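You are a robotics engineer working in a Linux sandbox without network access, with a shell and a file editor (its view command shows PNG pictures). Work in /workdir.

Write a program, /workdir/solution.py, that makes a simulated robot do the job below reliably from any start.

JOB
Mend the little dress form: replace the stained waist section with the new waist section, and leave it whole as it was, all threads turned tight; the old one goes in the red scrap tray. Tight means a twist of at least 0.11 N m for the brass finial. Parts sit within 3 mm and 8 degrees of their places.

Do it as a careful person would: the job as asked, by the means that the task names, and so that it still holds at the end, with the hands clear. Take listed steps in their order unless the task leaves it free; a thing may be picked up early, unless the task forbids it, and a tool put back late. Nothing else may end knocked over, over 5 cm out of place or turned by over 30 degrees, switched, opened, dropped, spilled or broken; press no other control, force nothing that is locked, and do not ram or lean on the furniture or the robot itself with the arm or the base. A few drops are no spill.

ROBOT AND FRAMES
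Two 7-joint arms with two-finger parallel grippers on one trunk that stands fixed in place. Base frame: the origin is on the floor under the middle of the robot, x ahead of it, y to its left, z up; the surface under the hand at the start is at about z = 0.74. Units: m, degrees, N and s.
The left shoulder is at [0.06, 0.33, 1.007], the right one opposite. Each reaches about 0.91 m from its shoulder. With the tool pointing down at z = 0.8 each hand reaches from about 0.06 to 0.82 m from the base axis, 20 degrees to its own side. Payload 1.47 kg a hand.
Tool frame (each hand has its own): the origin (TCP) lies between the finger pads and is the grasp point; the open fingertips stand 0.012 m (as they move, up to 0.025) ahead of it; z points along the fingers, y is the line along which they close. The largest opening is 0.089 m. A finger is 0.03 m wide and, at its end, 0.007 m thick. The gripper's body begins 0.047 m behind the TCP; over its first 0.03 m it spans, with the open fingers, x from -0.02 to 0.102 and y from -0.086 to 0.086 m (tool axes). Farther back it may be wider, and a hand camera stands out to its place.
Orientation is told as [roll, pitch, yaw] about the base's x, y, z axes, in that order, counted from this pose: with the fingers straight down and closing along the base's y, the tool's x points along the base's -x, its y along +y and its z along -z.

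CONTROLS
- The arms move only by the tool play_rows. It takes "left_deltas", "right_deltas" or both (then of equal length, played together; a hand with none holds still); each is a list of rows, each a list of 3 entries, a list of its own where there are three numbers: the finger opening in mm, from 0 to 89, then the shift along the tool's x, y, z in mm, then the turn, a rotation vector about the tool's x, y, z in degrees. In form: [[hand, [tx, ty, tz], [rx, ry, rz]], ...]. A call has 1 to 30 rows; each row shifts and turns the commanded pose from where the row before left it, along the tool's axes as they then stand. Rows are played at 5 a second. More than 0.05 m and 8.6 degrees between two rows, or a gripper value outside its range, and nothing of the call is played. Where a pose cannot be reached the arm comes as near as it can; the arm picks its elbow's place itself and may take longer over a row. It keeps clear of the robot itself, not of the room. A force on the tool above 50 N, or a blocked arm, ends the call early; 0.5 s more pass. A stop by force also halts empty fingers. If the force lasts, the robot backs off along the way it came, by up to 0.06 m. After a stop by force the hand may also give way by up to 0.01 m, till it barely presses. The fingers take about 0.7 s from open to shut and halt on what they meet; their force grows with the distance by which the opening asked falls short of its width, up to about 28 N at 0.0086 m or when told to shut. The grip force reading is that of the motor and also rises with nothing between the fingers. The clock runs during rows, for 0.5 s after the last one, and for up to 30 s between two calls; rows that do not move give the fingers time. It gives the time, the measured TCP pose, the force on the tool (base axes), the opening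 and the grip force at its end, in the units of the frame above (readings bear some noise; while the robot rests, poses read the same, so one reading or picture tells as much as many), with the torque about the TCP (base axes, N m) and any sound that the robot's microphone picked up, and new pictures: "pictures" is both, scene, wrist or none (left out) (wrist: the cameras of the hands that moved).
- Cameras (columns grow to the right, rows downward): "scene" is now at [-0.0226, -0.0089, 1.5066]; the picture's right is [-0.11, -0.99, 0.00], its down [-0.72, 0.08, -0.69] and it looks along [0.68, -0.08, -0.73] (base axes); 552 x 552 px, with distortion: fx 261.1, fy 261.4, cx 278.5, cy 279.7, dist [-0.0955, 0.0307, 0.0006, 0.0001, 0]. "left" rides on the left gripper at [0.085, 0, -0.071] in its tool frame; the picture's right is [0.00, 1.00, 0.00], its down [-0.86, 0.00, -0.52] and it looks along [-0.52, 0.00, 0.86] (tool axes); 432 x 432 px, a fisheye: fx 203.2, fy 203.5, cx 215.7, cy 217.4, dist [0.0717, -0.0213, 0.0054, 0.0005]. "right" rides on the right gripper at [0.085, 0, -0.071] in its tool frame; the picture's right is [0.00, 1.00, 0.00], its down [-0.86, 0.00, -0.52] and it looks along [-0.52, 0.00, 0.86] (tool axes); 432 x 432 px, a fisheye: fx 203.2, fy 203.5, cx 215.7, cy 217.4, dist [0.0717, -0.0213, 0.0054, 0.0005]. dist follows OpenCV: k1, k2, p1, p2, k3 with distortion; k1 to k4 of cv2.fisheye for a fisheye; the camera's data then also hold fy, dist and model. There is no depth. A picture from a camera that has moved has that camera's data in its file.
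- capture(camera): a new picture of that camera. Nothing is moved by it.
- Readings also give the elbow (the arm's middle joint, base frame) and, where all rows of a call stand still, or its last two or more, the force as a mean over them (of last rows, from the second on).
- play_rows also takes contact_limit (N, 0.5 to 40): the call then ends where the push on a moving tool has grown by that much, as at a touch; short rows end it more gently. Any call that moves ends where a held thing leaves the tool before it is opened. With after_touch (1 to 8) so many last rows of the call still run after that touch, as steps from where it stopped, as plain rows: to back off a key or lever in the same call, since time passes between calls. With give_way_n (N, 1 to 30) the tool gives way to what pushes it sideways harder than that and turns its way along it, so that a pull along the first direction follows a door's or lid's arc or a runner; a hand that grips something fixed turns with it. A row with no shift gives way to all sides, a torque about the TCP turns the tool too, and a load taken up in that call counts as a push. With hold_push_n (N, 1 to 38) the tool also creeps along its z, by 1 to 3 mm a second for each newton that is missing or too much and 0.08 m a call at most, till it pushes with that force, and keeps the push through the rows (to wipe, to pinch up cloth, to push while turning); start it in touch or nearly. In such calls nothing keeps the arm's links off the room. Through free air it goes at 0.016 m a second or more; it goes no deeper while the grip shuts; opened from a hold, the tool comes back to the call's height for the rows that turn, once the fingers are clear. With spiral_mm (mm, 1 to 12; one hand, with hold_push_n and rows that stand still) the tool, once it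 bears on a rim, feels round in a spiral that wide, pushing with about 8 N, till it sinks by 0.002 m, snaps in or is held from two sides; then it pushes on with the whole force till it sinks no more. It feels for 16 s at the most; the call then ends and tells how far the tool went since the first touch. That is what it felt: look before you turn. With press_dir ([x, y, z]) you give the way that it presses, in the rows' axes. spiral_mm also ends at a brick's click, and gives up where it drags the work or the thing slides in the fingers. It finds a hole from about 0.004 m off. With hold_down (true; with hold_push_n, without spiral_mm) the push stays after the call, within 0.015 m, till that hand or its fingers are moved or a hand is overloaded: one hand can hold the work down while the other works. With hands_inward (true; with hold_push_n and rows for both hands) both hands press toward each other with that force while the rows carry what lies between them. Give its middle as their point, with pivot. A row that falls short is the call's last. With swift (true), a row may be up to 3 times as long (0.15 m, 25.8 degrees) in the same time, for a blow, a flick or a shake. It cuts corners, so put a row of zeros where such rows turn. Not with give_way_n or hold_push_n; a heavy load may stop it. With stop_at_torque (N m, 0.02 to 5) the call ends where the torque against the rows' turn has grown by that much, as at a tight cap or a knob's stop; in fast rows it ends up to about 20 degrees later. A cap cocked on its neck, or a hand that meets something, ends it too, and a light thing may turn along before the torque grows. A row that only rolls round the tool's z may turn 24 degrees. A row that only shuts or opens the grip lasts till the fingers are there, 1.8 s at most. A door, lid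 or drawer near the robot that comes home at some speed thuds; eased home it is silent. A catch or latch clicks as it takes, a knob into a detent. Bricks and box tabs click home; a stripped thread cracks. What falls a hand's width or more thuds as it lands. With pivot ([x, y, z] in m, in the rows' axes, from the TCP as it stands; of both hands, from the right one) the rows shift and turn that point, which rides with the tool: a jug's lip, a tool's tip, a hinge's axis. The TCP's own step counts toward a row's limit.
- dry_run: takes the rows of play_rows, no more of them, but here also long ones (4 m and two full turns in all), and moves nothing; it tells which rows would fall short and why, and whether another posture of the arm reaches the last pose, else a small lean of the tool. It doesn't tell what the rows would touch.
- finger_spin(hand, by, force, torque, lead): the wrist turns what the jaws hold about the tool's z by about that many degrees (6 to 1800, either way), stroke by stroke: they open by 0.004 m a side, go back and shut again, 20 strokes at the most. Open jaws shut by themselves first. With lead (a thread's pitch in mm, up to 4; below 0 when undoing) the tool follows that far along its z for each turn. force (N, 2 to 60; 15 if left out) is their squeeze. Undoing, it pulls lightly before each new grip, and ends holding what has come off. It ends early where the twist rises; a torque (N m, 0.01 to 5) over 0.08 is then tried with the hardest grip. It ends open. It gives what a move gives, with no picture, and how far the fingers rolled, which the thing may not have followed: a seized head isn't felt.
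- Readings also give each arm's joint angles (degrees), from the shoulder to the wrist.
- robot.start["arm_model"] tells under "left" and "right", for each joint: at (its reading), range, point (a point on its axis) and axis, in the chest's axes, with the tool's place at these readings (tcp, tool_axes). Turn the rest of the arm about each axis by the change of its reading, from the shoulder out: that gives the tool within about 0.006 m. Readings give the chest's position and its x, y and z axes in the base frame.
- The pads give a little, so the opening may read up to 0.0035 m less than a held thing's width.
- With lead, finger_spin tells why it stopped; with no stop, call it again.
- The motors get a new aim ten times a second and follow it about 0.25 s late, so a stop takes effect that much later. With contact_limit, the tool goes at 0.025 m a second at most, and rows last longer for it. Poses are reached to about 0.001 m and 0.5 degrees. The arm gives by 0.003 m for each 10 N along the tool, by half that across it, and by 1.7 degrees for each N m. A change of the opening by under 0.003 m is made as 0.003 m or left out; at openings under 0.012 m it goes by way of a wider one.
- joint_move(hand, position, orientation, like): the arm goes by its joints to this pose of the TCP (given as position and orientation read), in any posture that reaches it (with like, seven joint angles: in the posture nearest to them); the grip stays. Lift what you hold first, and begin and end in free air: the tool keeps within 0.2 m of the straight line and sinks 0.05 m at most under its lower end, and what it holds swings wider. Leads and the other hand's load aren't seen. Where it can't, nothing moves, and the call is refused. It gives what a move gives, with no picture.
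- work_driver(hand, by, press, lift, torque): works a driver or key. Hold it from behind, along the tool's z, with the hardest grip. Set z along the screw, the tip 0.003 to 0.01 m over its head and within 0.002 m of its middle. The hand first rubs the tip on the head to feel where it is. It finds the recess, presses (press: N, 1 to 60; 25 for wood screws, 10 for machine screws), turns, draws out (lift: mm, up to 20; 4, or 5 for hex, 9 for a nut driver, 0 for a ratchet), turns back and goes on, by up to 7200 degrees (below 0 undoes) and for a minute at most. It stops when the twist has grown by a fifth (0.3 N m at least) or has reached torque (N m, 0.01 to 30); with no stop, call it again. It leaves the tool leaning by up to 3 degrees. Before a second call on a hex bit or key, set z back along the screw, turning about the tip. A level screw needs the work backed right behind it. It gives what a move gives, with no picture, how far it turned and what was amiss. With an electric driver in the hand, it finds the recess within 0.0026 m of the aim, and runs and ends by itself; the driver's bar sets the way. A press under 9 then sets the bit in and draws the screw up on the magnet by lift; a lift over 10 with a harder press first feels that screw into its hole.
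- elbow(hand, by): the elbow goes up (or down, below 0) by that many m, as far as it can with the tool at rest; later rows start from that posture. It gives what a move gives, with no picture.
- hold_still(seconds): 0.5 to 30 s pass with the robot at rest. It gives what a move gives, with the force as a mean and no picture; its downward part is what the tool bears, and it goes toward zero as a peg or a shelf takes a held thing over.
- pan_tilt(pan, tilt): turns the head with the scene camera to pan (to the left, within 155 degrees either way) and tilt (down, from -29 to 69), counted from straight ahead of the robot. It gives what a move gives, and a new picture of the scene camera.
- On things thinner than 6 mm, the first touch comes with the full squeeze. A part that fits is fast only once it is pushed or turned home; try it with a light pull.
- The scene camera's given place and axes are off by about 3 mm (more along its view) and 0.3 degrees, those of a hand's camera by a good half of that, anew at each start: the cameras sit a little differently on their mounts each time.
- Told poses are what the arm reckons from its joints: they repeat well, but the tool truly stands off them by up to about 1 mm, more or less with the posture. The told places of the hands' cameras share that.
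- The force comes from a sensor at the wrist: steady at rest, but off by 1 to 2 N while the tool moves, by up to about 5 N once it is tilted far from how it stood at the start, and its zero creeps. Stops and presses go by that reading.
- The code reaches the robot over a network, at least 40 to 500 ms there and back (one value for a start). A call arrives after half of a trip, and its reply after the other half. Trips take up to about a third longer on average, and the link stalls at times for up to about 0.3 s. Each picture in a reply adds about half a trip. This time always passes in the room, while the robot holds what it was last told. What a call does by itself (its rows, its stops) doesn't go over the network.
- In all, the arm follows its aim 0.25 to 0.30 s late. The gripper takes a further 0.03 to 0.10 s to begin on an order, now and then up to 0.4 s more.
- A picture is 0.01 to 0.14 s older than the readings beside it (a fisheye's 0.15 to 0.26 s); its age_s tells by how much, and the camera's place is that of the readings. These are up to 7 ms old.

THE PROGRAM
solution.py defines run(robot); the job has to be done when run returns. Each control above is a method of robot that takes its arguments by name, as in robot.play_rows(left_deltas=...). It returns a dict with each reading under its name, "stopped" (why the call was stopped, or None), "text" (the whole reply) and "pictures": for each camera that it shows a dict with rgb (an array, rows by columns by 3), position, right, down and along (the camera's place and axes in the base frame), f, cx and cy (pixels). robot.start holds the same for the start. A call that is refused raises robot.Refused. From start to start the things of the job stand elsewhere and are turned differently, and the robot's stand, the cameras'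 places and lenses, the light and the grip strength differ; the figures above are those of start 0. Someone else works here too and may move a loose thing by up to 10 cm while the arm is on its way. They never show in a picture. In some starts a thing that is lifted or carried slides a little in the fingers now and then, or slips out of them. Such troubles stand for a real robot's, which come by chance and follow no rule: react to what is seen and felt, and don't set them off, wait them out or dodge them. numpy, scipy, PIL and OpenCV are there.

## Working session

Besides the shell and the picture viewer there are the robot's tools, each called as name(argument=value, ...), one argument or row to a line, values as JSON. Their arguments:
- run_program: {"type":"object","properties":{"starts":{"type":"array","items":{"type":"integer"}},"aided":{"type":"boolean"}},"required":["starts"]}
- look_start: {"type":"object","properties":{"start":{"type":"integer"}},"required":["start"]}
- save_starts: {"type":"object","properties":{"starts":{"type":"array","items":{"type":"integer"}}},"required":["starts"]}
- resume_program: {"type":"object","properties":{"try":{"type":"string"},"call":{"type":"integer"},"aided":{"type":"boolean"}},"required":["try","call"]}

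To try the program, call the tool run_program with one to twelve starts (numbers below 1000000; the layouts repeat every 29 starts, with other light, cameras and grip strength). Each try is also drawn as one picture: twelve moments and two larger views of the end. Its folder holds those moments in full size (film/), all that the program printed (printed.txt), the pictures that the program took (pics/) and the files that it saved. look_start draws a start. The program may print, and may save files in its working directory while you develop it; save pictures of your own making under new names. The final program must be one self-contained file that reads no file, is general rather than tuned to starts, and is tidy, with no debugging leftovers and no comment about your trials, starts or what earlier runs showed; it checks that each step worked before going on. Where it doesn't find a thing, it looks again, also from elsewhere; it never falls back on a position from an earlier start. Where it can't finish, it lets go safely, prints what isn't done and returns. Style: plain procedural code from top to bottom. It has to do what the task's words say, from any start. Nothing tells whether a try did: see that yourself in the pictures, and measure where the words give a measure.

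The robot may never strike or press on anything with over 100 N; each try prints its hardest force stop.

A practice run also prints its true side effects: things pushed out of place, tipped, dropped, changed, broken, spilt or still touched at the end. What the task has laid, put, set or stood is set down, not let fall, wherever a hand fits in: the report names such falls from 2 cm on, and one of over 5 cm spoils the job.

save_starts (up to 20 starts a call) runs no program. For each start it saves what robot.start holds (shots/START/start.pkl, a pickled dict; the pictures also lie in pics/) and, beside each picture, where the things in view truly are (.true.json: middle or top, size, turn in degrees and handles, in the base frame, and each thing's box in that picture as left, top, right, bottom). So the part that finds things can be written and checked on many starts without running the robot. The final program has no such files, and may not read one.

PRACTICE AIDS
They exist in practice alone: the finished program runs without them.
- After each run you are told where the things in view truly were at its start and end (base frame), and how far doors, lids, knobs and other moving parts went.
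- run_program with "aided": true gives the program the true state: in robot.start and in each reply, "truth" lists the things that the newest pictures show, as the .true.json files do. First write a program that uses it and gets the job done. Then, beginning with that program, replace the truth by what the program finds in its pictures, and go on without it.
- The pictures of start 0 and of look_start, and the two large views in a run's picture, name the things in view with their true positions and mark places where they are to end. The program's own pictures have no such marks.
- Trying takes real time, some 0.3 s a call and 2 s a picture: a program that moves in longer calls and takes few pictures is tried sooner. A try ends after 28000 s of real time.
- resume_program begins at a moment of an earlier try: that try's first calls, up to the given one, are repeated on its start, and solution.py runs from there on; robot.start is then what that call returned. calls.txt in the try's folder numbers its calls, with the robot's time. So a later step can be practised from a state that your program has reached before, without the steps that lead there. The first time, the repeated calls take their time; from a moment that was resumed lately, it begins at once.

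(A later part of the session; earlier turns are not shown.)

```bash
cd /workdir && sed -n 880,1320p dev/main.py
```

```text
                rise(robot, hand, 0.06)
                view = look(robot, hand)
                follow(view, name)
                check_camera(view, hand, name)
                return
            tried.append(pose)
            rise(robot, hand, 0.03)
    raise Unfinished(f'there is no room to set the {name} down')


def ways_to_take(name):
    """Grips for a part on the table: hand, hand pose, and the tilt at which the part is upright again.

    The tilt is None for the grip in which the part can go straight on the post.
    """
    position, axes = pose = PLACE[name]
    centre, yaw = centre_of(name, pose), bearing(axes[:, 0])
    if axes[2, 2] > 0.7:
        for swing in (0, 30, -30, 60, -60) if name in ROUND_PARTS else (0,):
            facing = turned(BENCH['row yaw'] + swing) if name in ROUND_PARTS else axes
            yield BENCH['carrier'], side_grip(name, (position, facing)), None
    for hand in sorted(SIDE, key=lambda hand: -SIDE[hand] * centre[1]):
        if axes[2, 2] > 0.7:
            for tilt in (0, 25, -20, 50):
                for heading in range(0, 360, 30) if name in ROUND_PARTS else (yaw + 180, yaw):
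                    yield hand, grip_on(hand, name, pose, heading, tilt), tilt
        elif axes[2, 2] < -0.7:
            for heading in (yaw, yaw + 180):
                if SIDE[hand] * towards(heading)[1] < 0.3:
                    near_end = at_height(centre - 0.008 * towards(heading), floor_at(centre))
                    yield hand, grip_on(hand, name, (near_end, np.eye(3)), heading, -40), 78
        else:
            top = bearing(axes[:, 2])
            for swing, tilt, tilt_after in ((0, -30, 60), (180, 60, -30)):
                grip = grip_on(hand, name, (at_height(centre, floor_at(centre)), np.eye(3)), top + swing, tilt)
                yield hand, (at_height(position + 0.026 * towards(top), grip[0][2]), *grip[1:]), tilt_after


def approach(robot, name):
    """Take a hand over the part, for the first grip that is free and in reach."""
    heights, points = height_map(without=name), hand_points(opening_for(name))
    for hand, grip, tilt_after in ways_to_take(name):
        GRIP[hand] = opening_for(name)
        if is_clear(heights, points, [grip]) and travel(robot, hand, raised(grip, 0.06), grip):
            say('take', name, hand, grip, tilt_after)  #DBG
            return hand, grip, tilt_after
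    raise Unfinished(f'the {name} lies where no hand can take it')


def take_from_table(robot, name):
    """Take a part as it lies. Gives the hand, and the tilt at which it has to be set down first, if any."""
    for _ in range(2 * TRIES):
        hand, grip, tilt_after = approach(robot, name)
        if follow(look(robot, hand), name) > 0.003:
            continue
        lowered = move(robot, hand, grip, step=0.005, contact_limit=3)
        if lowered or hand_pose(hand)[0][2] < grip[0][2] + 0.006:
            if not lowered:
                rise(robot, hand, 0.004)
            pose = PLACE[name]
            if name in ROUND_PARTS:
                spin = wrap(grip[1] - BENCH['turn'] - bearing(pose[1][:, 0])) if pose[1][2, 2] > 0.7 else 0
                pose = pose[0], turned(spin) @ pose[1]
            if follow(look(robot, hand), name) < 0.005 and close_on(robot, hand, name, pose):
                del PLACE[name]
                rise(robot, hand, 0.04)
                return hand, tilt_after
        rise(robot, hand, 0.06)
    raise Unfinished(f'the {name} could not be picked up')


def take_from_post(robot, name):
    """Lift the topmost part off the post and learn from it where the post is."""
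    hand = BENCH['carrier']
    GRIP[hand] = opening_for(name)
    for _ in range(TRIES):
        watch_form(robot, hand, over_post)
        height = FORM.get('height') or SEAT[name]
        grip = side_grip(name, on_post(height))
        move(robot, hand, (at_height(grip[0], hand_pose(hand)[0][2]), *grip[1:]), raised(grip, 0.03))
        if move(robot, hand, grip, step=0.005, contact_limit=3):
            pose, quality = fit(look(robot, hand), SHAPE[name], on_post(height), LEVEL, with_hole=False)
            say('top', name, describe(pose), 'q%.2f' % quality, true(name, pose))  #DBG
            if quality > 0.35 and apart(pose[0], FORM['pose'][0]) < 0.008:
                facing = FORM['pose'][1] if name in ROUND_PARTS else pose[1]
                grip = side_grip(name, (at_height(pose[0], height), facing))
                settle(robot, hand, grip)
                if close_on(robot, hand, name, (pose[0], facing)) and lift_off(robot, hand, grip, height):
                    break
        rise_to(robot, hand, SAFE_HEIGHT)
    else:
        raise Unfinished(f'the {name} does not come off the post')
    FORM['parts'].remove(name)
    FORM['height'] = None
    travel(robot, hand, beside_post())
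    view = look(robot, hand)
    see_held(view, hand)
    if name in ROUND_PARTS and not LENS[hand]['shift'].any():
        LENS[hand]['shift'] = np.array([-HELD[hand][1][0][1], 0, 0])
        say('lens shift', LENS[hand]['shift'])  #DBG
    elif see_form(view) and LENS[hand]['checks'] and apart(pose[0], FORM['pose'][0]) < 0.005:
        FORM['bias'].append(at_height(pose[0] - FORM['pose'][0], 0))
        say('bias', (FORM['bias'][-1] * 1000).round(1))  #DBG


def lift_off(robot, hand, grip, height):
    """Draw the held part up over the stud; where it binds, put it back and give False."""
    if move(robot, hand, raised(grip, STUD_TOP + 0.008 - height), step=0.005, contact_limit=7):
        return True
    say('BINDS', state(hand), loud=True)  #DBG
    move(robot, hand, grip, step=0.004, contact_limit=12)
    release(robot, hand)
    return False


def take(robot, name):
    """Get the part into the carrying hand, in the grip that fits on the post."""
    if name in FORM['parts']:
        return take_from_post(robot, name)
    for _ in range(TRIES):
        hand, tilt_after = take_from_table(robot, name)
        if tilt_after is None:
            return None
        set_down(robot, hand, row_poses(hand, tilt_after))
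        if name not in ROUND_PARTS and not inspect(robot, name, PLACE[name]):
            raise Lost
    raise Unfinished(f'the {name} could not be set upright')


def slide_down(robot, hand, seated):
    """Lower the held part along the post, feeling for the hole where it rests; True once it is seated."""
    name = HELD[hand][0]
    near_enough = seated + (0.0025 if name == 'finial' else 0.005)
    for _ in range(4):
        position, heading, tilt = hand_pose(hand)
        options = {} if name == 'finial' else {'give_way_n': 1.5}
        move(robot, hand, (at_height(position, seated - 0.004), heading, tilt), step=0.004,
             contact_limit=2.5 if name == 'finial' else 4, **options)
        say('slide', name, round((hand_pose(hand)[0][2] - seated) * 1000, 1), state(hand))  #DBG
        if hand_pose(hand)[0][2] < near_enough:
            return True
        play(robot, hand, still(hand, 3), hold_push_n=4, spiral_mm=4, press_dir=(-measured_axes(hand)[2]).tolist())
        say('SPIRAL', name, round((hand_pose(hand)[0][2] - seated) * 1000, 1), state(hand))  #DBG
        if hand_pose(hand)[0][2] < near_enough:
            return True
        if hand_pose(hand)[0][2] > position[2] - 0.002:
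            break
    return False


def put_on_post(robot, name):
    """Thread the held part on the post and let go; where it does not go on, take it back to the row."""
    hand = BENCH['carrier']
    for _ in range(3):
        if not see_held(watch_form(robot, hand, beside_post), hand):
            break
        axes = held_pose(hand)[1]
        _, heading, tilt = hand_pose(hand)
        heading += wrap(bearing(FORM['pose'][1][:, 0]) - bearing(axes[:, 0]))
        post = FORM['pose'][0] + (np.median(FORM['bias'], 0) if FORM['bias'] else 0)
        above = carrying_to(hand, at_height(post, STUD_TOP + 0.006), heading, tilt)
        if axes[2, 2] < 0.999 or np.linalg.norm(above[0] - side_grip(name, on_post(STUD_TOP + 0.006))[0]) > 0.012:
            break
        move(robot, hand, raised(above, 0.008))
        see_held(look(robot, hand), hand)
        above = carrying_to(hand, at_height(post, STUD_TOP + 0.004), heading, tilt)
        settle(robot, hand, above)
        say('above', name, true('form', (post, None)), state(hand))  #DBG
        if slide_down(robot, hand, above[0][2] - STUD_TOP - 0.004 + loose_seat(name)):
            release(robot, hand)
            rise_to(robot, hand, SAFE_HEIGHT)
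            if not check_post(robot, name):
                raise Lost
            return
        move(robot, hand, (at_height(hand_pose(hand)[0], above[0][2] + 0.008), heading, tilt), step=0.005, contact_limit=8)
    set_down(robot, hand, row_poses(hand, hand_pose(hand)[2]))


def recover(robot, name):
    """Take the hands away from a part that got out of them, and find it again."""
    hand = min(SIDE, key=lambda hand: READING[hand + '_position'][2])
    near = hand_pose(hand)[0]
    say('RECOVER', name, near, loud=True)  #DBG
    set_grip(robot, hand, 89)
    rise_to(robot, hand, near[2] + 0.06 if apart(near, FORM['pose'][0]) > 0.08 else SAFE_HEIGHT)
    PLACE.pop(name, None)
    if apart(near, FORM['pose'][0]) > 0.2 or not check_post(robot, name):
        search(robot, name, near)


def see_tray(view):
    rim = spot_tray([view])
    if rim is not None:
        BENCH.update(rim=rim, tray=rim.mean(0))


def is_at(name, goal):
    if goal == 'post':
        return name in FORM['parts'] and FORM['height'] == loose_seat(name)
    if goal == 'tray':
        return name in PLACE and all(cv2.pointPolygonTest(np.float32(BENCH['rim']), point[:2].tolist(), False) > 0
                                     for point in points_of(name, PLACE[name])[::6])
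    return name in PLACE and apart(PLACE[name][0], [BENCH['row x'], PLACE[name][0][1]]) < 0.1 and PLACE[name][1][2, 2] > 0.7


def bring(robot, name, goal):
    """Bring a part to the 'row', the 'tray' or the 'post', from wherever it is."""
    say('----', name, goal)  #DBG
    for _ in range(TRIES):
        try:
            take(robot, name)
            hand = BENCH['carrier']
            if goal == 'post':
                put_on_post(robot, name)
            elif goal == 'tray':
                see_tray(look(robot, hand))
                set_down(robot, hand, tray_poses(hand, SIDE_TILT))
            else:
                set_down(robot, hand, row_poses(hand, SIDE_TILT))
        except Lost:
            recover(robot, name)
        if is_at(name, goal):
            return
    raise Unfinished(f'the {name} did not get to the {goal}')


def check_tray(robot):
    """Look whether the old waist still lies in the red tray, and bring it back if not."""
    for view in overviews(robot, BENCH['tray']):
        see_tray(view)
        pose, quality = fit(view, SHAPE['old waist'], PLACE['old waist'], LEVEL)
        say('tray check', describe(pose), 'q%.2f' % quality, true('old waist', pose))  #DBG
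        if quality > GOOD_FIT and is_at('old waist', 'tray'):
            return
    search(robot, 'old waist', BENCH['tray'])
    if not is_at('old waist', 'tray'):
        bring(robot, 'old waist', 'tray')


# ---------------------------------------------------------------- turning the finial

def twist(robot, hand, angle, rate=24, pitch=0, **options):
    """Turn the hand about the upright through its grasp point, clockwise from above, sinking a pitch (mm) a turn."""
    lean = np.radians(BENCH['lean'])
    down = np.array([-np.sin(lean), 0, np.cos(lean)])
    count = int(np.ceil(abs(angle) / min(rate, 8 if lean else 24))) or 8
    if 'hold_push_n' in options:
        options['press_dir'] = down.tolist()
    row = [GRIP[hand], (down * pitch * angle / 360 / count).tolist(), (down * angle / count).tolist()]
    return play(robot, hand, [row] * count, **options)


def plan_strokes(robot):
    """Choose the least lean of the hand at which it can work round the finial."""
    hand, centre = BENCH['turner'], FORM['pose'][0]
    middle = bearing(centre - [0.06, 0.33 * SIDE[hand], 0])
    for lean, swing in ((0, 120), (20, 55), (30, 40)):
        if travel(robot, hand, *((at_height(centre, SAFE_HEIGHT), middle + k * swing, lean) for k in (0, -1, 1))):
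            BENCH.update(lean=lean, swing=swing, middle=middle)
            say('strokes', lean, swing, middle)  #DBG
            return
    raise Unfinished('the finial is out of reach')


def centre_on_finial(robot):
    """Put the open fingers round the finial and give the middle of its underside.

    Looks from three sides tell the finial's place apart from the camera's mounting error.
    """
    hand, middle, swing, lean = (BENCH[key] for key in ('turner', 'middle', 'swing', 'lean'))
    GRIP[hand] = 60.0
    for _ in range(3):
        view = watch_form(robot, hand, lambda: (at_height(FORM['pose'][0], SAFE_HEIGHT), middle, lean))
        pose, quality = fit(view, SHAPE['finial'], on_post(SEAT['finial'] + 0.003), LEVEL)
        if quality < 0.4 or not move(robot, hand, (at_height(pose[0], 1.003), middle, lean), step=0.005, contact_limit=3):
            continue
        seen, terms = [], []
        for heading in (middle, middle - swing, middle + swing):
            twist(robot, hand, hand_pose(hand)[1] - heading)
            pose, quality = fit(look(robot, hand), SHAPE['finial'], pose, LEVEL)
            say('finial', pose[0], 'q%.2f' % quality, true('finial', pose))  #DBG
            if quality > 0.4:
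                seen.append(pose[0])
                terms.append(np.hstack([np.eye(2), turned(heading)[:2, :2]]))
        if len(seen) == 3:
            solution = np.linalg.lstsq(np.vstack(terms), np.array(seen)[:, :2].ravel(), rcond=None)[0]
            say('centre', solution, true('finial', (at_height(solution, np.mean(seen, 0)[2]), None)))  #DBG
            return at_height(solution, np.mean(seen, 0)[2])
    raise Unfinished('the finial is not to be seen on the post')


def grip_finial(robot, centre, heading, lift):
    """Go round with open fingers and take the finial, which stands this much over its seat."""
    hand, lean = BENCH['turner'], BENCH['lean']
    set_grip(robot, hand, 42)
    twist(robot, hand, hand_pose(hand)[1] - heading)
    height = grip_on(hand, 'finial', on_post(SEAT['finial'] + max(lift, 0.001) + 0.002), heading, lean)[0][2]
    settle(robot, hand, (at_height(centre, height), heading, lean))
    set_grip(robot, hand, 13)
    if abs(gap(hand) - SHAPE['finial']['width']) > 4:
        raise Unfinished('the fingers do not find the finial')


def leave_finial(robot):
    set_grip(robot, BENCH['turner'], 60)
    rise_to(robot, BENCH['turner'], SAFE_HEIGHT)


def unscrew_finial(robot):
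    """Turn the finial till a light pull lifts it, and leave it standing on the stud."""
    hand, middle, swing = (BENCH[key] for key in ('turner', 'middle', 'swing'))
    centre = centre_on_finial(robot)
    FORM['tight height'], lift = centre[2], 0
    grip_finial(robot, centre, middle - swing, lift)
    twist(robot, hand, 0, hold_push_n=4)
    twist(robot, hand, -30, rate=2, hold_push_n=4, stop_at_torque=0.3)
    for _ in range(int(3200 / (2 * swing))):
        grip_finial(robot, centre, middle - swing, lift)
        start = hand_pose(hand)[1]
        twist(robot, hand, hand_pose(hand)[1] - middle - swing, pitch=1, stop_at_torque=0.22)
        lift += (hand_pose(hand)[1] - start) / 360000
        say('unscrew', round(lift * 360000), state(hand), true_finial())  #DBG
        if lift > 0.85 * THREAD_LENGTH:
            pose = hand_pose(hand)
            free = move(robot, hand, raised(pose, 0.004), step=0.001, contact_limit=3)
            say('pull', free, state(hand))  #DBG
            move(robot, hand, pose, step=0.002)
            if free:
                leave_finial(robot)
                FORM['height'] = loose_seat('finial')
                return
    raise Unfinished('the finial does not come loose')


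def tighten(robot, centre, lift):
    """Turn the finial home in small steps while pressing the form on the table; gives the twist that it bore."""
    hand, twists = BENCH['turner'], [0]
    set_grip(robot, hand, 42)
    idle = READING[hand + '_moment'][2]
    grip_finial(robot, centre, BENCH['middle'] + 40, lift)
    twist(robot, hand, 0, hold_push_n=4)
    while len(twists) < 14 and max(twists) < FIRM and sum(value > TIGHT for value in twists) < 3:
        twist(robot, hand, 6, rate=3, hold_push_n=4)
        twists.append(READING[hand + '_moment'][2] - idle)
    say('tighten', np.round(twists, 2), state(hand))  #DBG
    return max(twists)


def screw_on_finial(robot):
    """Screw the finial down from where it stands on the stud till it is as low as it was; gives its twist."""
    hand, middle, swing = (BENCH[key] for key in ('turner', 'middle', 'swing'))
    rest(robot, hand)
    centre = centre_on_finial(robot)
    lift = centre[2] - FORM['tight height']
    for stroke in range(int(5000 / (2 * swing))):
        grip_finial(robot, centre, middle + swing, lift)
        start = hand_pose(hand)[1]
        if stroke * 2 * swing < 400:
            unhindered = twist(robot, hand, 2 * swing, rate=15, hold_push_n=2, stop_at_torque=0.1)
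        else:
            unhindered = twist(robot, hand, 2 * swing, rate=24 if lift > 0.0025 else 8, pitch=1, stop_at_torque=0.08)
        lift -= (start - hand_pose(hand)[1]) / 360000
        say('screw %.1f' % (lift * 1000), unhindered, state(hand), true_finial())  #DBG
        borne = 0 if unhindered else tighten(robot, centre, lift)
        if borne > TIGHT:
            leave_finial(robot)
            if centre_on_finial(robot)[2] > FORM['tight height'] + 0.002:
                raise Unfinished('the finial binds before it is down')
            leave_finial(robot)
            return borne
    raise Unfinished('the finial does not get tight')


# ---------------------------------------------------------------- the job

def let_go(robot, hand):
    """Set down what the hand holds: in the row, or else on whatever is right under it."""
    position, heading, tilt = hand_pose(hand)
    try:
        if apart(position, FORM['pose'][0]) < 0.05:
            move(robot, hand, (at_height(position, SAFE_HEIGHT), heading, tilt), contact_limit=8)
        set_down(robot, hand, row_poses(hand, tilt))
    except Unfinished:
        position, heading, tilt = hand_pose(hand)
        move(robot, hand, (at_height(position, TABLE), heading, tilt), step=0.005, contact_limit=3)
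        release(robot, hand)


def finish(robot):
    """Set down whatever is still held and take both hands clear."""
    for hand in list(HELD):
        try:
            let_go(robot, hand)
        except (Lost, robot.Refused):
            HELD.pop(hand, None)
    for hand in sorted(SIDE, key=lambda hand: READING[hand + '_position'][2]) if 'tray' in BENCH else ():
        try:
            set_grip(robot, hand, max(GRIP[hand], 70))
            rise_to(robot, hand, SAFE_HEIGHT)
            rest(robot, hand)
        except (Unfinished, robot.Refused) as reason:
            print(f'The {hand} hand is not back at rest: {reason}.')


def run(robot):
    for knowledge in (READING, GRIP, LENS, HELD, PLACE, FORM, BENCH):
        knowledge.clear()
    READING.update(robot.start)
    GRIP.update(left=89.0, right=89.0)
    record('left', {})  #DBG
    try:
        survey(robot)
        hand = BENCH['turner']
        watch_form(robot, hand, lambda: (at_height(FORM['pose'][0] - [0.07, 0, 0], SAFE_HEIGHT), -130 * SIDE[hand], 0),
                   afresh=True)
        plan_row()
        if not inspect(robot, 'new waist', (at_height(BENCH['spares'], TRAY_FLOOR), turned(-90))):
            search(robot, 'new waist', BENCH['spares'])
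        plan_strokes(robot)
        unscrew_finial(robot)
        for name in UPPER_PARTS:
            bring(robot, name, 'row')
        bring(robot, 'old waist', 'tray')
        for name in ['new waist', *UPPER_PARTS[::-1]]:
            bring(robot, name, 'post')
        borne = screw_on_finial(robot)
        check_tray(robot)
        print(f'The dress form is mended; its finial bore a twist of {borne:.2f} N m.')
    except (Unfinished, robot.Refused) as reason:
        print(f'Not finished: {reason}. On the post: {", ".join(FORM.get("parts", [])) or "nothing"}.')
        say('UNFINISHED', reason, traceback.format_exc())  #DBG
    except Exception:  #DBG
        say('CRASH', traceback.format_exc()); print('CRASH', traceback.format_exc()[-300:])  #DBG
    finish(robot)
    close_log()  #DBG
```

```bash
cd /workdir && cat dev/ed.py dev/res.py dev/x1.py dev/build.py dev/dbg.py; cat dev/kin.py; ls runs | tail -30
```

```text
p='/workdir/dev/main.py'; s=open(p).read()
def rep(a,b,n=1):
    global s
    assert s.count(a)==n,(s.count(a),a)
    s=s.replace(a,b)
def between(a,b,new):
    global s
    assert s.count(a)==1,(s.count(a),a)
    i=s.index(a); j=s.index(b,i); s=s[:i]+new+s[j:]
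def done():
    open(p,'w').write(s)
    import os; os.system('cd /workdir; python3 dev/build.py debug dev/sol.py && python3 dev/build.py debug')
"""python3 dev/res.py script.py RUN:T [RUN:T ...]  -> solution.py that restores the program state at that moment (chosen by robot.start t) and runs script's go(robot)"""
import sys,pickle,base64,zlib
states={}
for a in sys.argv[2:]:
    run,t=a.split(':'); D=pickle.load(open(f'/workdir/runs/{run}/log.pkl','rb'))
    i=min(range(len(D['log'])),key=lambda i:abs(D['log'][i]['now']['t']-float(t))); e=D['log'][i]
    calls=[l.split() for l in open(f'/workdir/runs/{run}/calls.txt') if l[0].isdigit()]
    c=min(calls,key=lambda l:abs(float(l[1])-e['now']['t']))
    states[e['now']['t']]=dict({k:e[k] for k in('lens','held','place','form','truth')},bench=D['bench'],grip=e.get('grip'))
    print(run,'t',e['now']['t'],'call',c)
s=open('/workdir/dev/main.py').read()+open('/workdir/dev/dbg.py').read()+open(sys.argv[1]).read()
s+='''
import base64,zlib
def run(robot):
    st=pickle.loads(zlib.decompress(base64.b64decode(%r)))
    e=st[min(st,key=lambda t:abs(t-robot.start['t']))]
    READING.update(robot.start)
    for d,k in((LENS,'lens'),(HELD,'held'),(PLACE,'place'),(FORM,'form'),(BENCH,'bench'),(_TRUTH,'truth')): d.update(e[k])
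    GRIP.update(e['grip'] or {h:(max(SHAPE[HELD[h][0]]['width']-16,13) if h in HELD else gap(h)) for h in SIDE})
    BENCH.setdefault('knocks',0)
    try: go(robot)
    except Exception: say('CRASH',traceback.format_exc()); print(traceback.format_exc()[-400:])
    close_log()
'''%base64.b64encode(zlib.compress(pickle.dumps(states)))
open('/workdir/solution.py','w').write(s)

def go(robot):
    hand = BENCH['turner']
    centre = hand_pose(hand)[0].copy()
    def rel(m0):
        m = READING[hand + '_moment'][2] - m0
        look(robot, hand)
        t, f = _TRUTH['brass finial'], _TRUTH['dress form foot']
        return '%.0f/%.0f/%.0f:%.2f,%.2f' % (hand_pose(hand)[1], wrap(t['yaw'] - f['yaw']), f['yaw'], m, READING[hand + '_moment'][2] - m0)
    set_grip(robot, hand, 42)
    m0 = READING[hand + '_moment'][2]
    grip_finial(robot, centre, BENCH['middle'] + 40, 0)
    twist(robot, hand, 0, hold_push_n=4)
    out = [rel(m0)]
    for k in range(16):
        twist(robot, hand, 6, rate=3.1, hold_push_n=4)
        out.append(rel(m0))
    print('do', ' '.join(out))
    set_grip(robot, hand, 42)
    print(rel(m0))
import sys
s=open('/workdir/dev/main.py').read()
if 'debug' in sys.argv: s+=open('/workdir/dev/dbg.py').read()
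else: s=''.join(l for l in s.splitlines(True) if '#DBG' not in l)
open(sys.argv[-1] if sys.argv[-1].endswith('.py') and len(sys.argv)>1 else '/workdir/solution.py','w').write(s)
compile(s,'solution','exec'); print(len(s.splitlines()),'lines')

# ---------------------------------------------------------------- development only
import traceback, pickle, time
np.set_printoptions(precision=4, suppress=True, linewidth=200)
_LOG = []; _TRUTH = {}; _F = []
def _full(n): return {'finial': 'brass finial', 'neck': 'neck block', 'form': 'dress form foot', 'old waist': 'stained waist section'}.get(n, n + ' section')
def say(*a, loud=False):
    if not _F: _F.append(open('log.txt', 'w'))
    s = ' '.join(str(x) for x in ('%.0f' % READING['t'],) + a).replace('np.float64', '').replace('array', '')
    _F[0].write(s + '\n'); _F[0].flush()
    if loud: print(s[:30])
def state(h):
    p, f, t = hand_pose(h)
    return '%s%s %.0f/%.0f F%s M%s g%.1f' % (h[0], p, f, t, READING[h + '_ft_force'], READING[h + '_moment'], gap(h))
def describe(pose):
    return None if pose is None else '%s yaw %.0f up %.2f' % (pose[0], bearing(pose[1][:, 0 if abs(pose[1][2, 2]) > 0.7 else 2]), pose[1][2, 2])
def true(n, pose):
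    t = _TRUTH.get(_full(n))
    if not t or pose is None: return ''
    c = np.array(t['centre'])
    if n == 'form': e = (pose[0] - c)[:2]
    else: e = centre_of(n, (pose[0], turned(t['yaw']) if pose[1] is None else pose[1])) - c
    return '| err %s true yaw %s tilt %s%s' % ((e * 1000).round(1), t['yaw'], t['tilt'], '' if t['when'] > READING['t'] - 2 else ' old')
def true_finial():
    t, f = _TRUTH.get('brass finial'), _TRUTH.get('dress form foot')
    return '| %s %s form %s %s' % (t['centre'], t['yaw'], f['centre'][:2], f['yaw']) if t and f else ''
def record(h, options):
    tr = READING.get('truth')
    for t in (tr['things'] if isinstance(tr, dict) else tr) or []:
        if 'centre' in t and 'tilt' in t and (READING.get('pictures') or t['name'] not in _TRUTH): _TRUTH[t['name']] = dict(t, when=READING['t'])
    s = READING.get('stopped'); heard = [l for l in READING.get('text', '').split('\n') if 'heard' in l]
    if (s and 'as much as was asked' not in s and 'sank' not in s) or heard: say('   TEXT', s, heard)
    _LOG.append(dict(hand=h, now={k: v for k, v in READING.items() if k not in ('pictures', 'truth', 'arm_model')}, pics=READING.get('pictures'), truth=dict(_TRUTH),
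                     options=options, grip=dict(GRIP), lens={k: dict(v) for k, v in LENS.items()}, held=dict(HELD), place=dict(PLACE), form=dict(FORM, parts=list(FORM.get('parts', [])))))
    READING.pop('truth', None)
def close_log():
    say('END'); pickle.dump(dict(log=_LOG, bench=BENCH), open('log.pkl', 'wb'))
import numpy as np, pickle
from scipy.spatial.transform import Rotation as Rot
from scipy.optimize import least_squares
AM=pickle.load(open('/workdir/shots/0/start.pkl','rb'))['arm_model']
CH=np.array([0,0,1.007])
def rot(a,t):
    K=np.array([[0,-a[2],a[1]],[a[2],0,-a[0]],[-a[1],a[0],0]])
    return np.eye(3)+np.sin(t)*K+(1-np.cos(t))*K@K
def fk(h,q):
    m=AM[h]; R=np.eye(3); t=np.zeros(3); pts=[]; axs=[]
    for i in range(7):
        a=np.array(m['axis'][i]); a=a/np.linalg.norm(a); p=np.array(m['point'][i])
        pts.append(R@p+t+CH); axs.append(R@a)
        Ri=rot(a,np.radians(q[i]-m['at'][i]))
        t=t+R@(p-Ri@p); R=R@Ri
    return R@np.array(m['tcp'])+t+CH, R@np.array(m['tool_axes']).T, np.array(pts), np.array(axs)
def frame(phi,th):
    f,t=np.radians([phi,th])
    z=np.array([np.cos(f)*np.sin(t),np.sin(f)*np.sin(t),-np.cos(t)]); x=np.array([np.cos(f)*np.cos(t),np.sin(f)*np.cos(t),np.sin(t)])
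    return np.stack([x,np.cross(z,x),z],1)
def ik(h,p,R,q0,iters=60):
    q=np.array(q0,float); rng=np.array(AM[h]['range'])
    for it in range(iters):
        P,Q,pts,axs=fk(h,q)
        e=np.r_[p-P,0.3*Rot.from_matrix(R@Q.T).as_rotvec()]
        if np.linalg.norm(e)<2e-4: break
        J=np.vstack([np.cross(axs,P-pts).T,0.3*axs.T])
        dq=J.T@np.linalg.solve(J@J.T+1e-4*np.eye(6),e)
        dq*=min(1,0.2/np.abs(dq).max())
        q=np.clip(q+np.degrees(dq),rng[:,0]+1,rng[:,1]-1)
    return q,np.linalg.norm(e)
def track(h,q,a,b,n=12):
    a=np.array(a,float);b=np.array(b,float);w=0
    for s in np.linspace(0,1,n+1)[1:]:
        c=a+(b-a)*s
        q,e=ik(h,c[:3],frame(c[3],c[4]),q); w=max(w,e)
    return q,w
def home(h):
    m=AM[h]; return np.array(m['at']), np.r_[np.array(m['tcp'])+CH,-180 if h=='left' else 180,0]
024_start21
024_start22
024_start23
024_start24
024_start25
024_start26
024_start27
024_start28
025_start28
026_start28
027_start13
028_start28
029_start28
030_start28
031_start28
032_start28
033_start28
034_start28
035_start29
035_start30
035_start31
035_start33
035_start34
035_start35
035_start39
035_start40
035_start41
035_start44
035_start45
035_start46
```

```bash
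cd /workdir && cat tmp/j.py; tail -45 runs/035_start46/log.txt | cut -c1-220; python3 tmp/j.py 035_start46 340 400; tail -20 runs/035_start46/calls.txt | cut -c1-200
```

```text
from st import *
import sys
run,a,b=sys.argv[1],float(sys.argv[2]),float(sys.argv[3])
D=load(run)
for e in D['log']:
    if a<=e['now']['t']<=b:
        S.READING.update(e['now']); h=e['hand']
        p,hd,t=S.hand_pose(h)
        print(e['now']['t'],h[0],p.round(3),round(hd),round(t),e['now'][h+'_joint angles'],np.round(e['now'][h+'_elbow'],2), round(S.gap(h)))
355 bias [-0.3  2.3  0. ]
362 down old waist -0.1 l[0.4945 0.035  0.7715] -75/60 F[1.4, 1.3, 0.0] M[-0.21, 0.05, -0.22] g46.8
366 follow old waist [0.4975 0.0239 0.7439] yaw -74 up 1.00 q0.87 
366 ---- new waist post
372 take new waist left (([0.5344, 0.3639, 0.7679]), (89.38734170933799), 0) 0
373 follow new waist [0.533  0.3656 0.7445] yaw -91 up 1.00 q0.94 
377 follow new waist [0.5331 0.3656 0.7439] yaw -91 up 1.00 q0.87 
378 grip new waist l[0.5348 0.3651 0.7678] 89/0 F[0.4, -0.8, 0.8] M[0.11, 0.03, -0.01] g46.8
385 down new waist 0.1 l[0.3376 0.2039 0.7639] 90/-0 F[0.3, -0.1, 1.2] M[0.0, 0.07, -0.01] g47.3
389 follow new waist [0.3375 0.205  0.7408] yaw -90 up 1.00 q0.92 
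394 SHORT (([0.3375, 0.2041, 1.17  ]), (89.70000000000005), (-0.1)) l[0.3385 0.2039 1.159 ] 90/-0 F[0.1, -0.3, -0.1] M[0.05, 0.01, -0.01] g88.9
394 UNWIND l[0.3385 0.2039 1.159 ] 90/-0 F[0.1, -0.3, -0.1] M[0.05, 0.01, -0.01] g88.9 [-77.0, 5.2, 107.6, 86.7, 175.1, -94.7, -60.1]
394 UNFINISHED it found no way there; nothing moved Traceback (most recent call last):
  File "solution.py", line 1304, in run
    bring(robot, name, 'post')
    ~~~~~^^^^^^^^^^^^^^^^^^^^^
  File "solution.py", line 1090, in bring
    take(robot, name)
    ~~~~^^^^^^^^^^^^^
  File "solution.py", line 1004, in take
    if name not in ROUND_PARTS and not inspect(robot, name, PLACE[name]):
                                       ~~~~~~~^^^^^^^^^^^^^^^^^^^^^^^^^^
  File "solution.py", line 730, in inspect
    view = look_at_front(robot, pose)
  File "solution.py", line 721, in look_at_front
    if is_clear(height_map(), hand_points(89), [raised(viewpoint, -0.02)]) and travel(robot, hand, viewpoint):
                                                                               ~~~~~~^^^^^^^^^^^^^^^^^^^^^^^^
  File "solution.py", line 567, in travel
    rest(robot, hand)
    ~~~~^^^^^^^^^^^^^
  File "solution.py", line 553, in rest
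    READING.update(robot.joint_move(hand=hand, position=position.tolist(), orientation=[0, 0, wrap(heading + 180)],
                   ~~~~~~~~~~~~~~~~^^^^^^^^^^^^^^^^^^^^^^^^^^^^^^^^^^^^^^^^^^^^^^^^^^^^^^^^^^^^^^^^^^^^^^^^^^^^^^^^
                                    like=robot.start[hand + '_joint angles']))
                                    ^^^^^^^^^^^^^^^^^^^^^^^^^^^^^^^^^^^^^^^^^
           ~~~~~~~~~~~~^^
Refused: it found no way there; nothing moved

396 SHORT (([0.3385, 0.2043, 1.17  ]), (89.70000000000005), (-0.1)) l[0.3385 0.2045 1.1601] 90/-0 F[0.4, -0.4, 0.2] M[0.08, 0.06, -0.02] g88.9
396 UNWIND l[0.3385 0.2045 1.1601] 90/-0 F[0.4, -0.4, 0.2] M[0.08, 0.06, -0.02] g88.9 [-76.8, 4.9, 107.0, 86.4, 175.4, -95.0, -60.4]
404 END
340.4 l [0.66  0.185 0.866] -80 60 [32.6, 46.5, -48.6, 98.7, 94.8, 89.3, -131.2] [0.28 0.24 1.18] 72
341.3 l [0.66  0.185 0.867] -80 60 [32.7, 46.4, -48.7, 98.7, 94.8, 89.3, -131.2] [0.28 0.24 1.18] 72
342.2 l [0.66  0.185 0.865] -80 60 [32.9, 46.5, -48.8, 98.7, 94.6, 89.0, -131.0] [0.28 0.24 1.18] 72
343.1 l [0.661 0.186 0.865] -80 60 [32.5, 46.6, -48.5, 98.8, 95.0, 89.2, -131.8] [0.28 0.24 1.18] 72
344.0 l [0.66  0.186 0.866] -80 60 [32.5, 46.4, -48.5, 98.8, 94.7, 89.3, -131.3] [0.28 0.24 1.18] 72
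345.0 l [0.66  0.186 0.866] -80 60 [32.5, 46.4, -48.5, 98.8, 94.7, 89.3, -131.3] [0.28 0.24 1.18] 47
351.7 l [0.66  0.186 1.015] -80 60 [37.2, 33.4, -55.9, 94.6, 85.6, 91.7, -116.8] [0.23 0.25 1.24] 47
353.7 l [0.535 0.275 1.016] -80 60 [48.8, 9.9, -71.0, 119.0, 66.7, 88.0, -126.0] [0.14 0.31 1.29] 47
354.6 l [0.535 0.273 1.015] -80 60 [48.7, 10.3, -70.7, 118.8, 66.9, 88.2, -126.0] [0.14 0.31 1.29] 47
355.7 l [0.535 0.273 1.015] -80 60 [48.7, 10.3, -70.7, 118.8, 66.9, 88.2, -126.0] [0.14 0.31 1.29] 47
358.5 l [0.496 0.035 0.812] -75 60 [63.9, 28.3, -45.9, 134.0, 114.2, 64.3, -144.0] [0.17 0.19 1.25] 47
361.7 l [0.494 0.035 0.772] -75 60 [61.6, 35.9, -43.2, 132.7, 119.4, 68.8, -147.5] [0.19 0.17 1.22] 47
362.6 l [0.494 0.035 0.771] -75 60 [61.6, 36.0, -43.3, 132.6, 119.1, 69.0, -148.1] [0.19 0.17 1.22] 47
363.6 l [0.494 0.035 0.772] -75 60 [61.6, 35.8, -43.3, 132.6, 119.0, 68.9, -148.0] [0.19 0.17 1.22] 72
365.1 l [0.494 0.035 0.832] -75 60 [65.6, 24.1, -47.4, 134.9, 111.4, 61.7, -142.0] [0.16 0.21 1.26] 72
365.9 l [0.495 0.035 0.832] -75 60 [65.5, 24.1, -47.4, 134.8, 111.4, 61.7, -142.0] [0.16 0.21 1.26] 72
371.9 l [0.536 0.364 0.829] 89 0 [-17.3, 40.4, 21.7, 85.5, 163.1, -57.3, -81.8] [0.28 0.38 1.2 ] 72
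372.7 l [0.536 0.364 0.829] 89 0 [-17.1, 40.5, 21.5, 85.4, 163.1, -57.3, -81.9] [0.28 0.38 1.2 ] 72
376.1 l [0.535 0.365 0.768] 89 0 [-20.8, 46.9, 27.4, 87.9, 154.6, -51.4, -75.6] [0.3  0.4  1.17] 72
377.0 l [0.535 0.365 0.768] 89 0 [-20.8, 46.9, 27.4, 87.9, 154.6, -51.3, -75.6] [0.3  0.4  1.17] 72
378.1 l [0.535 0.365 0.768] 89 0 [-20.8, 46.8, 27.4, 88.0, 154.6, -51.3, -75.6] [0.3  0.4  1.17] 47
379.4 l [0.535 0.364 0.808] 89 0 [-22.3, 43.4, 29.6, 87.1, 155.8, -55.8, -76.4] [0.29 0.4  1.19] 47
381.7 l [0.338 0.205 0.805] 90 0 [-7.1, 15.0, 36.3, 131.6, 165.4, -37.1, -49.7] [0.18 0.31 1.28] 47
384.9 l [0.338 0.204 0.764] 90 0 [-1.8, 20.7, 32.5, 132.7, 158.6, -31.3, -42.4] [0.21 0.31 1.27] 47
385.7 l [0.338 0.204 0.765] 90 0 [-2.1, 20.6, 32.8, 132.7, 158.7, -31.5, -42.9] [0.2  0.31 1.27] 47
386.8 l [0.338 0.204 0.765] 90 0 [-2.1, 20.6, 32.8, 132.7, 158.7, -31.5, -42.9] [0.2  0.31 1.27] 72
388.1 l [0.337 0.204 0.825] 90 0 [-10.3, 12.3, 39.4, 130.9, 167.8, -40.0, -52.6] [0.17 0.32 1.28] 72
388.9 l [0.338 0.204 0.824] 90 0 [-10.3, 12.5, 39.3, 130.8, 167.8, -40.0, -52.5] [0.17 0.32 1.28] 72
393.7 l [0.338 0.204 1.159] 90 0 [-77.0, 5.2, 107.6, 86.7, 175.1, -94.7, -60.1] [0.11 0.33 1.3 ] 89
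394.7 l [0.338 0.204 1.159] 90 0 [-76.9, 5.1, 107.3, 86.7, 175.2, -94.8, -60.2] [0.11 0.33 1.3 ] 89
395.7 l [0.338 0.204 1.16 ] 90 0 [-76.8, 4.9, 107.0, 86.4, 175.4, -95.0, -60.4] [0.11 0.33 1.3 ] 89
229 372.7 s play_rows
230 376.1 s play_rows
231 377.0 s play_rows
232 378.1 s play_rows
233 379.4 s play_rows
234 379.6 s dry_run
235 381.7 s play_rows
236 384.9 s play_rows
237 385.7 s play_rows
238 386.8 s play_rows
239 388.1 s play_rows
240 388.9 s play_rows
241 389.2 s dry_run
242 389.4 s dry_run
243 393.7 s play_rows
244 394.7 s play_rows
245 394.9 s dry_run
246 395.7 s play_rows
247 402.6 s joint_move
248 403.5 s play_rows
```

```bash
cd /workdir && for r in runs/024_* runs/035_*; do echo "$r: $(grep -E ' row (left|right)' $r/log.txt | cut -c1-40) $(grep -m1 ' form ' $r/log.txt | cut -c1-50)"; grep -E 'take new waist|down new waist|UNWIND|SHORT' $r/log.txt | cut -c1-150; done
```

```text
runs/024_start13: 7 row left left 0.3499397699813581 7 form [0.4999 0.1531 0.795 ] -88.5 q0.71 | err [ 
390 SHORT (([0.4725, 0.345 , 0.87  ]), (-180.0), 0) l[0.4725 0.3326 1.0488] -174/2 F[-0.2, 0.1, 0.3] M[-0.02, -0.02, -0.01] g88.4
403 take new waist left (([0.5397, 0.3528, 0.7696]), (74.26054807688502), 0) 0
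419 down new waist -0.3 l[0.3532 0.178  0.765 ] 90/-0 F[0.0, 0.1, 0.3] M[-0.02, -0.01, -0.01] g46.7
440 take new waist left (([0.3524, 0.1875, 0.7653]), (-89.32803897019642), 60) None
runs/024_start18: 11 row right left 0.37 8 form [0.62   0.1682 0.795 ] -129.4 q0.50 | err [
405 take new waist left (([0.5936, 0.3464, 0.7699]), (92.55089044348995), 0) 0
423 down new waist 0.1 l[ 0.3719 -0.1107  0.7656] 89/0 F[0.2, -0.1, 0.3] M[0.01, 0.02, 0.01] g46.8
448 take new waist right (([ 0.3722, -0.1213,  0.7689]), (90.33466098411509), 60) None
runs/024_start19: 9 row right left 0.37 7 form [0.6606 0.146  0.795 ] -103.8 q0.50 | err [
380 take new waist left (([0.6503, 0.3395, 0.7679]), (121.62841074903116), 0) 0
401 down new waist -0.3 l[ 0.4479 -0.0859  0.7633] 90/-0 F[-0.2, 0.5, 0.4] M[-0.07, -0.04, 0.0] g47.4
423 take new waist right (([ 0.4454, -0.0959,  0.7675]), (90.04961650743525), 60) None
runs/024_start20: 10 row left left 0.37 8 form [0.6742 0.1206 0.795 ] -53.6 q0.57 | err [-
358 take new waist left (([0.6592, 0.3084, 0.7682]), (98.32297377975408), 0) 0
371 down new waist -0.8 l[0.3699 0.1784 0.7641] 90/0 F[-0.3, -0.3, -0.2] M[0.03, -0.07, 0.0] g46.8
391 take new waist left (([0.3676, 0.1874, 0.7652]), (-89.74360387439958), 60) None
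393 take new waist left (([0.3696, 0.1849, 0.7665]), (-89.7409079743901), 60) None
runs/024_start21: 9 row left left 0.32 7 form [0.5131 0.0732 0.795 ] -72.7 q0.63 | err [-
399 take new waist left (([0.5318, 0.2462, 0.7711]), (87.67906202662891), 0) 0
412 down new waist -0.1 l[0.3192 0.1798 0.7685] 89/0 F[0.3, 0.3, -0.6] M[-0.03, 0.04, 0.0] g46.4
432 take new waist left (([0.3189, 0.1893, 0.767 ]), (-90.51001164233679), 60) None
runs/024_start22: 6 row left left 0.37 6 form [0.5865 0.0501 0.795 ] -86.8 q0.73 | err [-
385 take new waist left (([0.5702, 0.2185, 0.769 ]), (114.72251415897506), 0) 0
399 down new waist -0.1 l[0.3711 0.1778 0.7649] 90/0 F[0.5, -0.3, 0.6] M[0.06, 0.05, -0.01] g46.8
419 take new waist left (([0.3709, 0.1887, 0.7655]), (-89.87604238556372), 60) None
runs/024_start23: 10 row left right 0.3249128627824387 7 form [ 0.4749 -0.0209  0.795 ] -63.8 q0.59 | err
385 take new waist left (([0.5289, 0.1581, 0.7706]), (87.80263735545805), 0) 0
399 down new waist -1.0 l[0.3252 0.1799 0.7663] 90/0 F[0.2, -0.3, 0.1] M[0.05, 0.05, 0.0] g46.7
420 take new waist left (([0.3242, 0.1897, 0.7688]), (-89.20813122356958), 60) None
422 take new waist left (([0.3254, 0.1927, 0.7665]), (-89.21044786084605), 60) None
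runs/024_start24: 13 row right left 0.37 9 form [0.5996 0.1118 0.795 ] -110.8 q0.52 | err [
451 take new waist left (([0.6562, 0.3079, 0.7719]), (85.93185288403902), 0) 0
454 take new waist left (([0.6571, 0.3124, 0.7699]), (86.03614408288274), 0) 0
477 down new waist -0.4 l[ 0.3394 -0.085   0.7649] 89/0 F[-0.1, 0.1, 0.6] M[-0.02, 0.01, 0.0] g46.7
502 take new waist right (([ 0.3377, -0.0994,  0.7663]), (88.44054797233053), 60) None
505 take new waist right (([ 0.3403, -0.0959,  0.7665]), (88.5507397402875), 60) None
runs/024_start25: 6 row left right 0.37 6 form [ 0.6132 -0.0425  0.795 ] -85.1 q0.68 | err
350 take new waist left (([0.5478, 0.1305, 0.7697]), (67.4096960935849), 0) 0
363 down new waist -0.5 l[0.3714 0.1802 0.7651] 90/0 F[0.4, 0.9, 0.6] M[-0.1, 0.08, 0.01] g46.8
382 take new waist left (([0.3704, 0.1905, 0.767 ]), (-89.98337013840859), 60) None
runs/024_start26: 9 row right left 0.325633835196495 7 form [0.6045 0.0134 0.795 ] -97.6 q0.63 | err [ 
388 take new waist left (([0.5758, 0.1736, 0.7699]), (89.4999655705492), 0) 0
390 take new waist left (([0.5768, 0.1788, 0.7699]), (89.53868561322344), 0) 0
410 down new waist -0.1 l[0.4051 0.1636 0.7665] 90/-0 F[0.7, -0.2, 0.1] M[0.03, 0.08, 0.0] g46.4
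435 take new waist right (([0.403 , 0.1479, 0.7666]), (88.96228714540717), 60) None
runs/024_start27: 9 row left left 0.37 7 form [0.6078 0.1048 0.795 ] -80.0 q0.66 | err [-
382 take new waist left (([0.6126, 0.3025, 0.7689]), (84.72011485225323), 0) 0
384 take new waist left (([0.6144, 0.3051, 0.7699]), (85.64500880748221), 0) 0
398 down new waist -0.3 l[0.37   0.1792 0.7653] 90/0 F[-0.3, -0.3, 0.2] M[0.05, -0.05, -0.01] g46.8
417 take new waist left (([0.3679, 0.1873, 0.7664]), (-90.48187711369957), 60) None
runs/024_start28: 8 row right left 0.37 6 form [0.5787 0.0208 0.795 ] -99.5 q0.70 | err [2
368 take new waist left (([0.6037, 0.1968, 0.7679]), (79.7576881945929), 0) 0
369 take new waist left (([0.6006, 0.1988, 0.7699]), (79.36896789374924), 0) 0
386 down new waist -0.6 l[0.4504 0.1647 0.7658] 90/0 F[0.6, -0.4, 0.6] M[0.04, 0.09, 0.0] g46.7
409 take new waist right (([0.4514, 0.1538, 0.764 ]), (90.20961295961968), 60) None
411 take new waist right (([0.4493, 0.1574, 0.7665]), (88.85528473173713), 60) None
runs/035_start29: 10 row right left 0.3212499582767486 7 form [0.5852 0.0076 0.795 ] -96.1 q0.73 
424 take new waist left (([0.553 , 0.1721, 0.7695]), (83.43147473598071), 0) 0
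440 down new waist 0.0 l[ 0.3204 -0.1095  0.7653] 90/-0 F[0.5, -0.1, 1.0] M[-0.01, 0.03, 0.0] g46.7
465 take new waist right (([ 0.3206, -0.1195,  0.7664]), (89.25944625339469), 60) None
runs/035_start30: 9 row right left 0.32 6 form [0.5595 0.0264 0.795 ] -111.1 q0.69 
361 take new waist left (([0.5738, 0.1908, 0.7694]), (91.07075941834091), 0) 0
363 take new waist left (([0.5735, 0.1939, 0.7699]), (91.02726890720487), 0) 0
379 down new waist 0.1 l[ 0.3213 -0.1106  0.7671] 90/0 F[0.3, -0.2, 0.4] M[0.06, 0.1, 0.0] g46.4
400 take new waist right (([ 0.3168, -0.1211,  0.7661]), (90.28091984810209), 60) None
402 take new waist right (([ 0.3212, -0.1181,  0.7665]), (90.1318234171676), 60) None
runs/035_start31: 9 row left right 0.32 6 form [ 0.4665 -0.0189  0.795 ] -78.5 q0.63 
366 take new waist left (([0.5616, 0.1642, 0.7691]), (88.08243110215841), 0) 0
378 down new waist -0.2 l[0.3209 0.1792 0.7646] 89/-0 F[-1.1, 0.6, 0.3] M[-0.03, -0.15, 0.03] g46.8
398 take new waist left (([0.3196, 0.1897, 0.767 ]), (-89.56953635054111), 60) None
runs/035_start33: 10 row right left 0.37 7 form [0.6166 0.1286 0.795 ] -101.2 q0.59 
391 take new waist left (([0.5675, 0.3097, 0.7669]), (91.11060795048479), 0) 0
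407 down new waist -0.2 l[ 0.3709 -0.1076  0.7632] 90/-0 F[0.5, 0.0, 0.4] M[0.03, 0.05, -0.01] g47.2
432 take new waist right (([ 0.3672, -0.1183,  0.7654]), (90.05043740808438), 60) None
434 take new waist right (([ 0.37  , -0.1163,  0.7665]), (89.6106358992339), 60) None
runs/035_start34: 11 row right left 0.36890691213447724 8 form [0.5187 0.1411 0.795 ] -103.1 q0.59 
428 take new waist left (([0.5827, 0.3013, 0.7666]), (88.34133179039708), 0) 0
446 down new waist 0.4 l[ 0.3688 -0.1095  0.7639] 90/-0 F[0.1, 0.7, -0.2] M[-0.08, 0.0, 0.01] g47.2
472 take new waist right (([ 0.3686, -0.1176,  0.7674]), (90.58766184800606), 60) None
runs/035_start35: 11 row right left 0.37 8 form [0.6321 0.1738 0.795 ] -132.8 q0.68 
403 take new waist left (([0.543 , 0.3497, 0.7695]), (92.45253260113577), 0) 0
420 down new waist -0.2 l[ 0.3686 -0.1115  0.766 ] 89/-0 F[-0.1, 0.0, 0.0] M[-0.02, 0.01, 0.01] g46.8
444 take new waist right (([ 0.3667, -0.1216,  0.7668]), (90.13986317613234), 60) None
runs/035_start39: 9 row right left 0.37 9 form [0.5852 0.1361 0.795 ] -94.6 q0.68 
448 take new waist left (([0.6339, 0.3109, 0.769 ]), (80.78926063637971), 0) 0
467 down new waist -0.3 l[ 0.3707 -0.1101  0.7654] 90/0 F[0.0, 0.4, 0.7] M[-0.05, -0.01, -0.01] g46.8
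495 take new waist right (([ 0.3695, -0.1199,  0.7656]), (89.42012066934785), 60) None
498 take new waist right (([ 0.3716, -0.1159,  0.7665]), (89.6518959233166), 60) None
runs/035_start40: 11 row left right 0.32118859529495236 8 form [ 0.6642 -0.0232  0.795 ] -74.3 q0.67 
559 take new waist left (([0.5762, 0.1411, 0.7711]), (94.02502736664604), 0) 0
562 take new waist left (([0.5791, 0.1442, 0.7699]), (94.07332323426925), 0) 0
576 down new waist 0.2 l[0.3208 0.1792 0.7657] 90/0 F[0.0, 0.8, 0.9] M[-0.08, 0.03, -0.01] g46.7
598 take new waist left (([0.3204, 0.1879, 0.767 ]), (-90.07135171871349), 60) None
runs/035_start41: 9 row left left 0.37 7 form [0.6444 0.1197 0.795 ] -53.4 q0.71 
349 take new waist left (([0.5376, 0.3115, 0.7688]), (95.85146900481135), 0) 0
362 down new waist -0.2 l[0.3678 0.1786 0.7644] 90/0 F[-0.2, -0.1, -0.6] M[0.03, 0.01, 0.01] g46.7
370 SHORT (([0.3678, 0.1788, 1.17  ]), (89.70017453301381), (0.1000003046169558)) l[0.367  0.1801 1.154 ] 90/-0 F[0.3, -0.2, -1.1] M[0.01, 0.03, 0.0] 
370 UNWIND l[0.367  0.1801 1.154 ] 90/-0 F[0.3, -0.2, -1.1] M[0.01, 0.03, 0.0] g88.9 [-10.5, 7.2, 42.3, 79.2, 175.1, -94.8, -59.3]
385 take new waist left (([0.3666, 0.1889, 0.7652]), (-90.95549313175496), 60) None
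runs/035_start44: 13 row right left 0.36250003069639203 10 form [0.7212 0.171  0.795 ] -111.3 q0.47 
553 take new waist right (([0.5891, 0.3252, 0.7705]), (89.51067370132029), 60) None
runs/035_start45: 9 row left left 0.37 9 form [0.6373 0.1085 0.795 ] -90.2 q0.71 
403 take new waist left (([0.5368, 0.2709, 0.7701]), (94.53835334885525), 0) 0
416 down new waist -0.2 l[0.3695 0.1777 0.7662] 90/-0 F[-0.5, 0.4, 0.5] M[0.0, -0.02, 0.01] g46.7
438 take new waist left (([0.3681, 0.1869, 0.7673]), (-90.57986355155765), 60) None
runs/035_start46: 10 row left left 0.33629312753677365 7 form [0.6619 0.1754 0.795 ] -82.8 q0.67 
372 take new waist left (([0.5344, 0.3639, 0.7679]), (89.38734170933799), 0) 0
385 down new waist 0.1 l[0.3376 0.2039 0.7639] 90/-0 F[0.3, -0.1, 1.2] M[0.0, 0.07, -0.01] g47.3
394 SHORT (([0.3375, 0.2041, 1.17  ]), (89.70000000000005), (-0.1)) l[0.3385 0.2039 1.159 ] 90/-0 F[0.1, -0.3, -0.1] M[0.05, 0.01, -0.01] g88.9
394 UNWIND l[0.3385 0.2039 1.159 ] 90/-0 F[0.1, -0.3, -0.1] M[0.05, 0.01, -0.01] g88.9 [-77.0, 5.2, 107.6, 86.7, 175.1, -94.7, -60.1]
396 SHORT (([0.3385, 0.2043, 1.17  ]), (89.70000000000005), (-0.1)) l[0.3385 0.2045 1.1601] 90/-0 F[0.4, -0.4, 0.2] M[0.08, 0.06, -0.02] g88.9
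396 UNWIND l[0.3385 0.2045 1.1601] 90/-0 F[0.4, -0.4, 0.2] M[0.08, 0.06, -0.02] g88.9 [-76.8, 4.9, 107.0, 86.4, 175.4, -95.0, -60.4]
```

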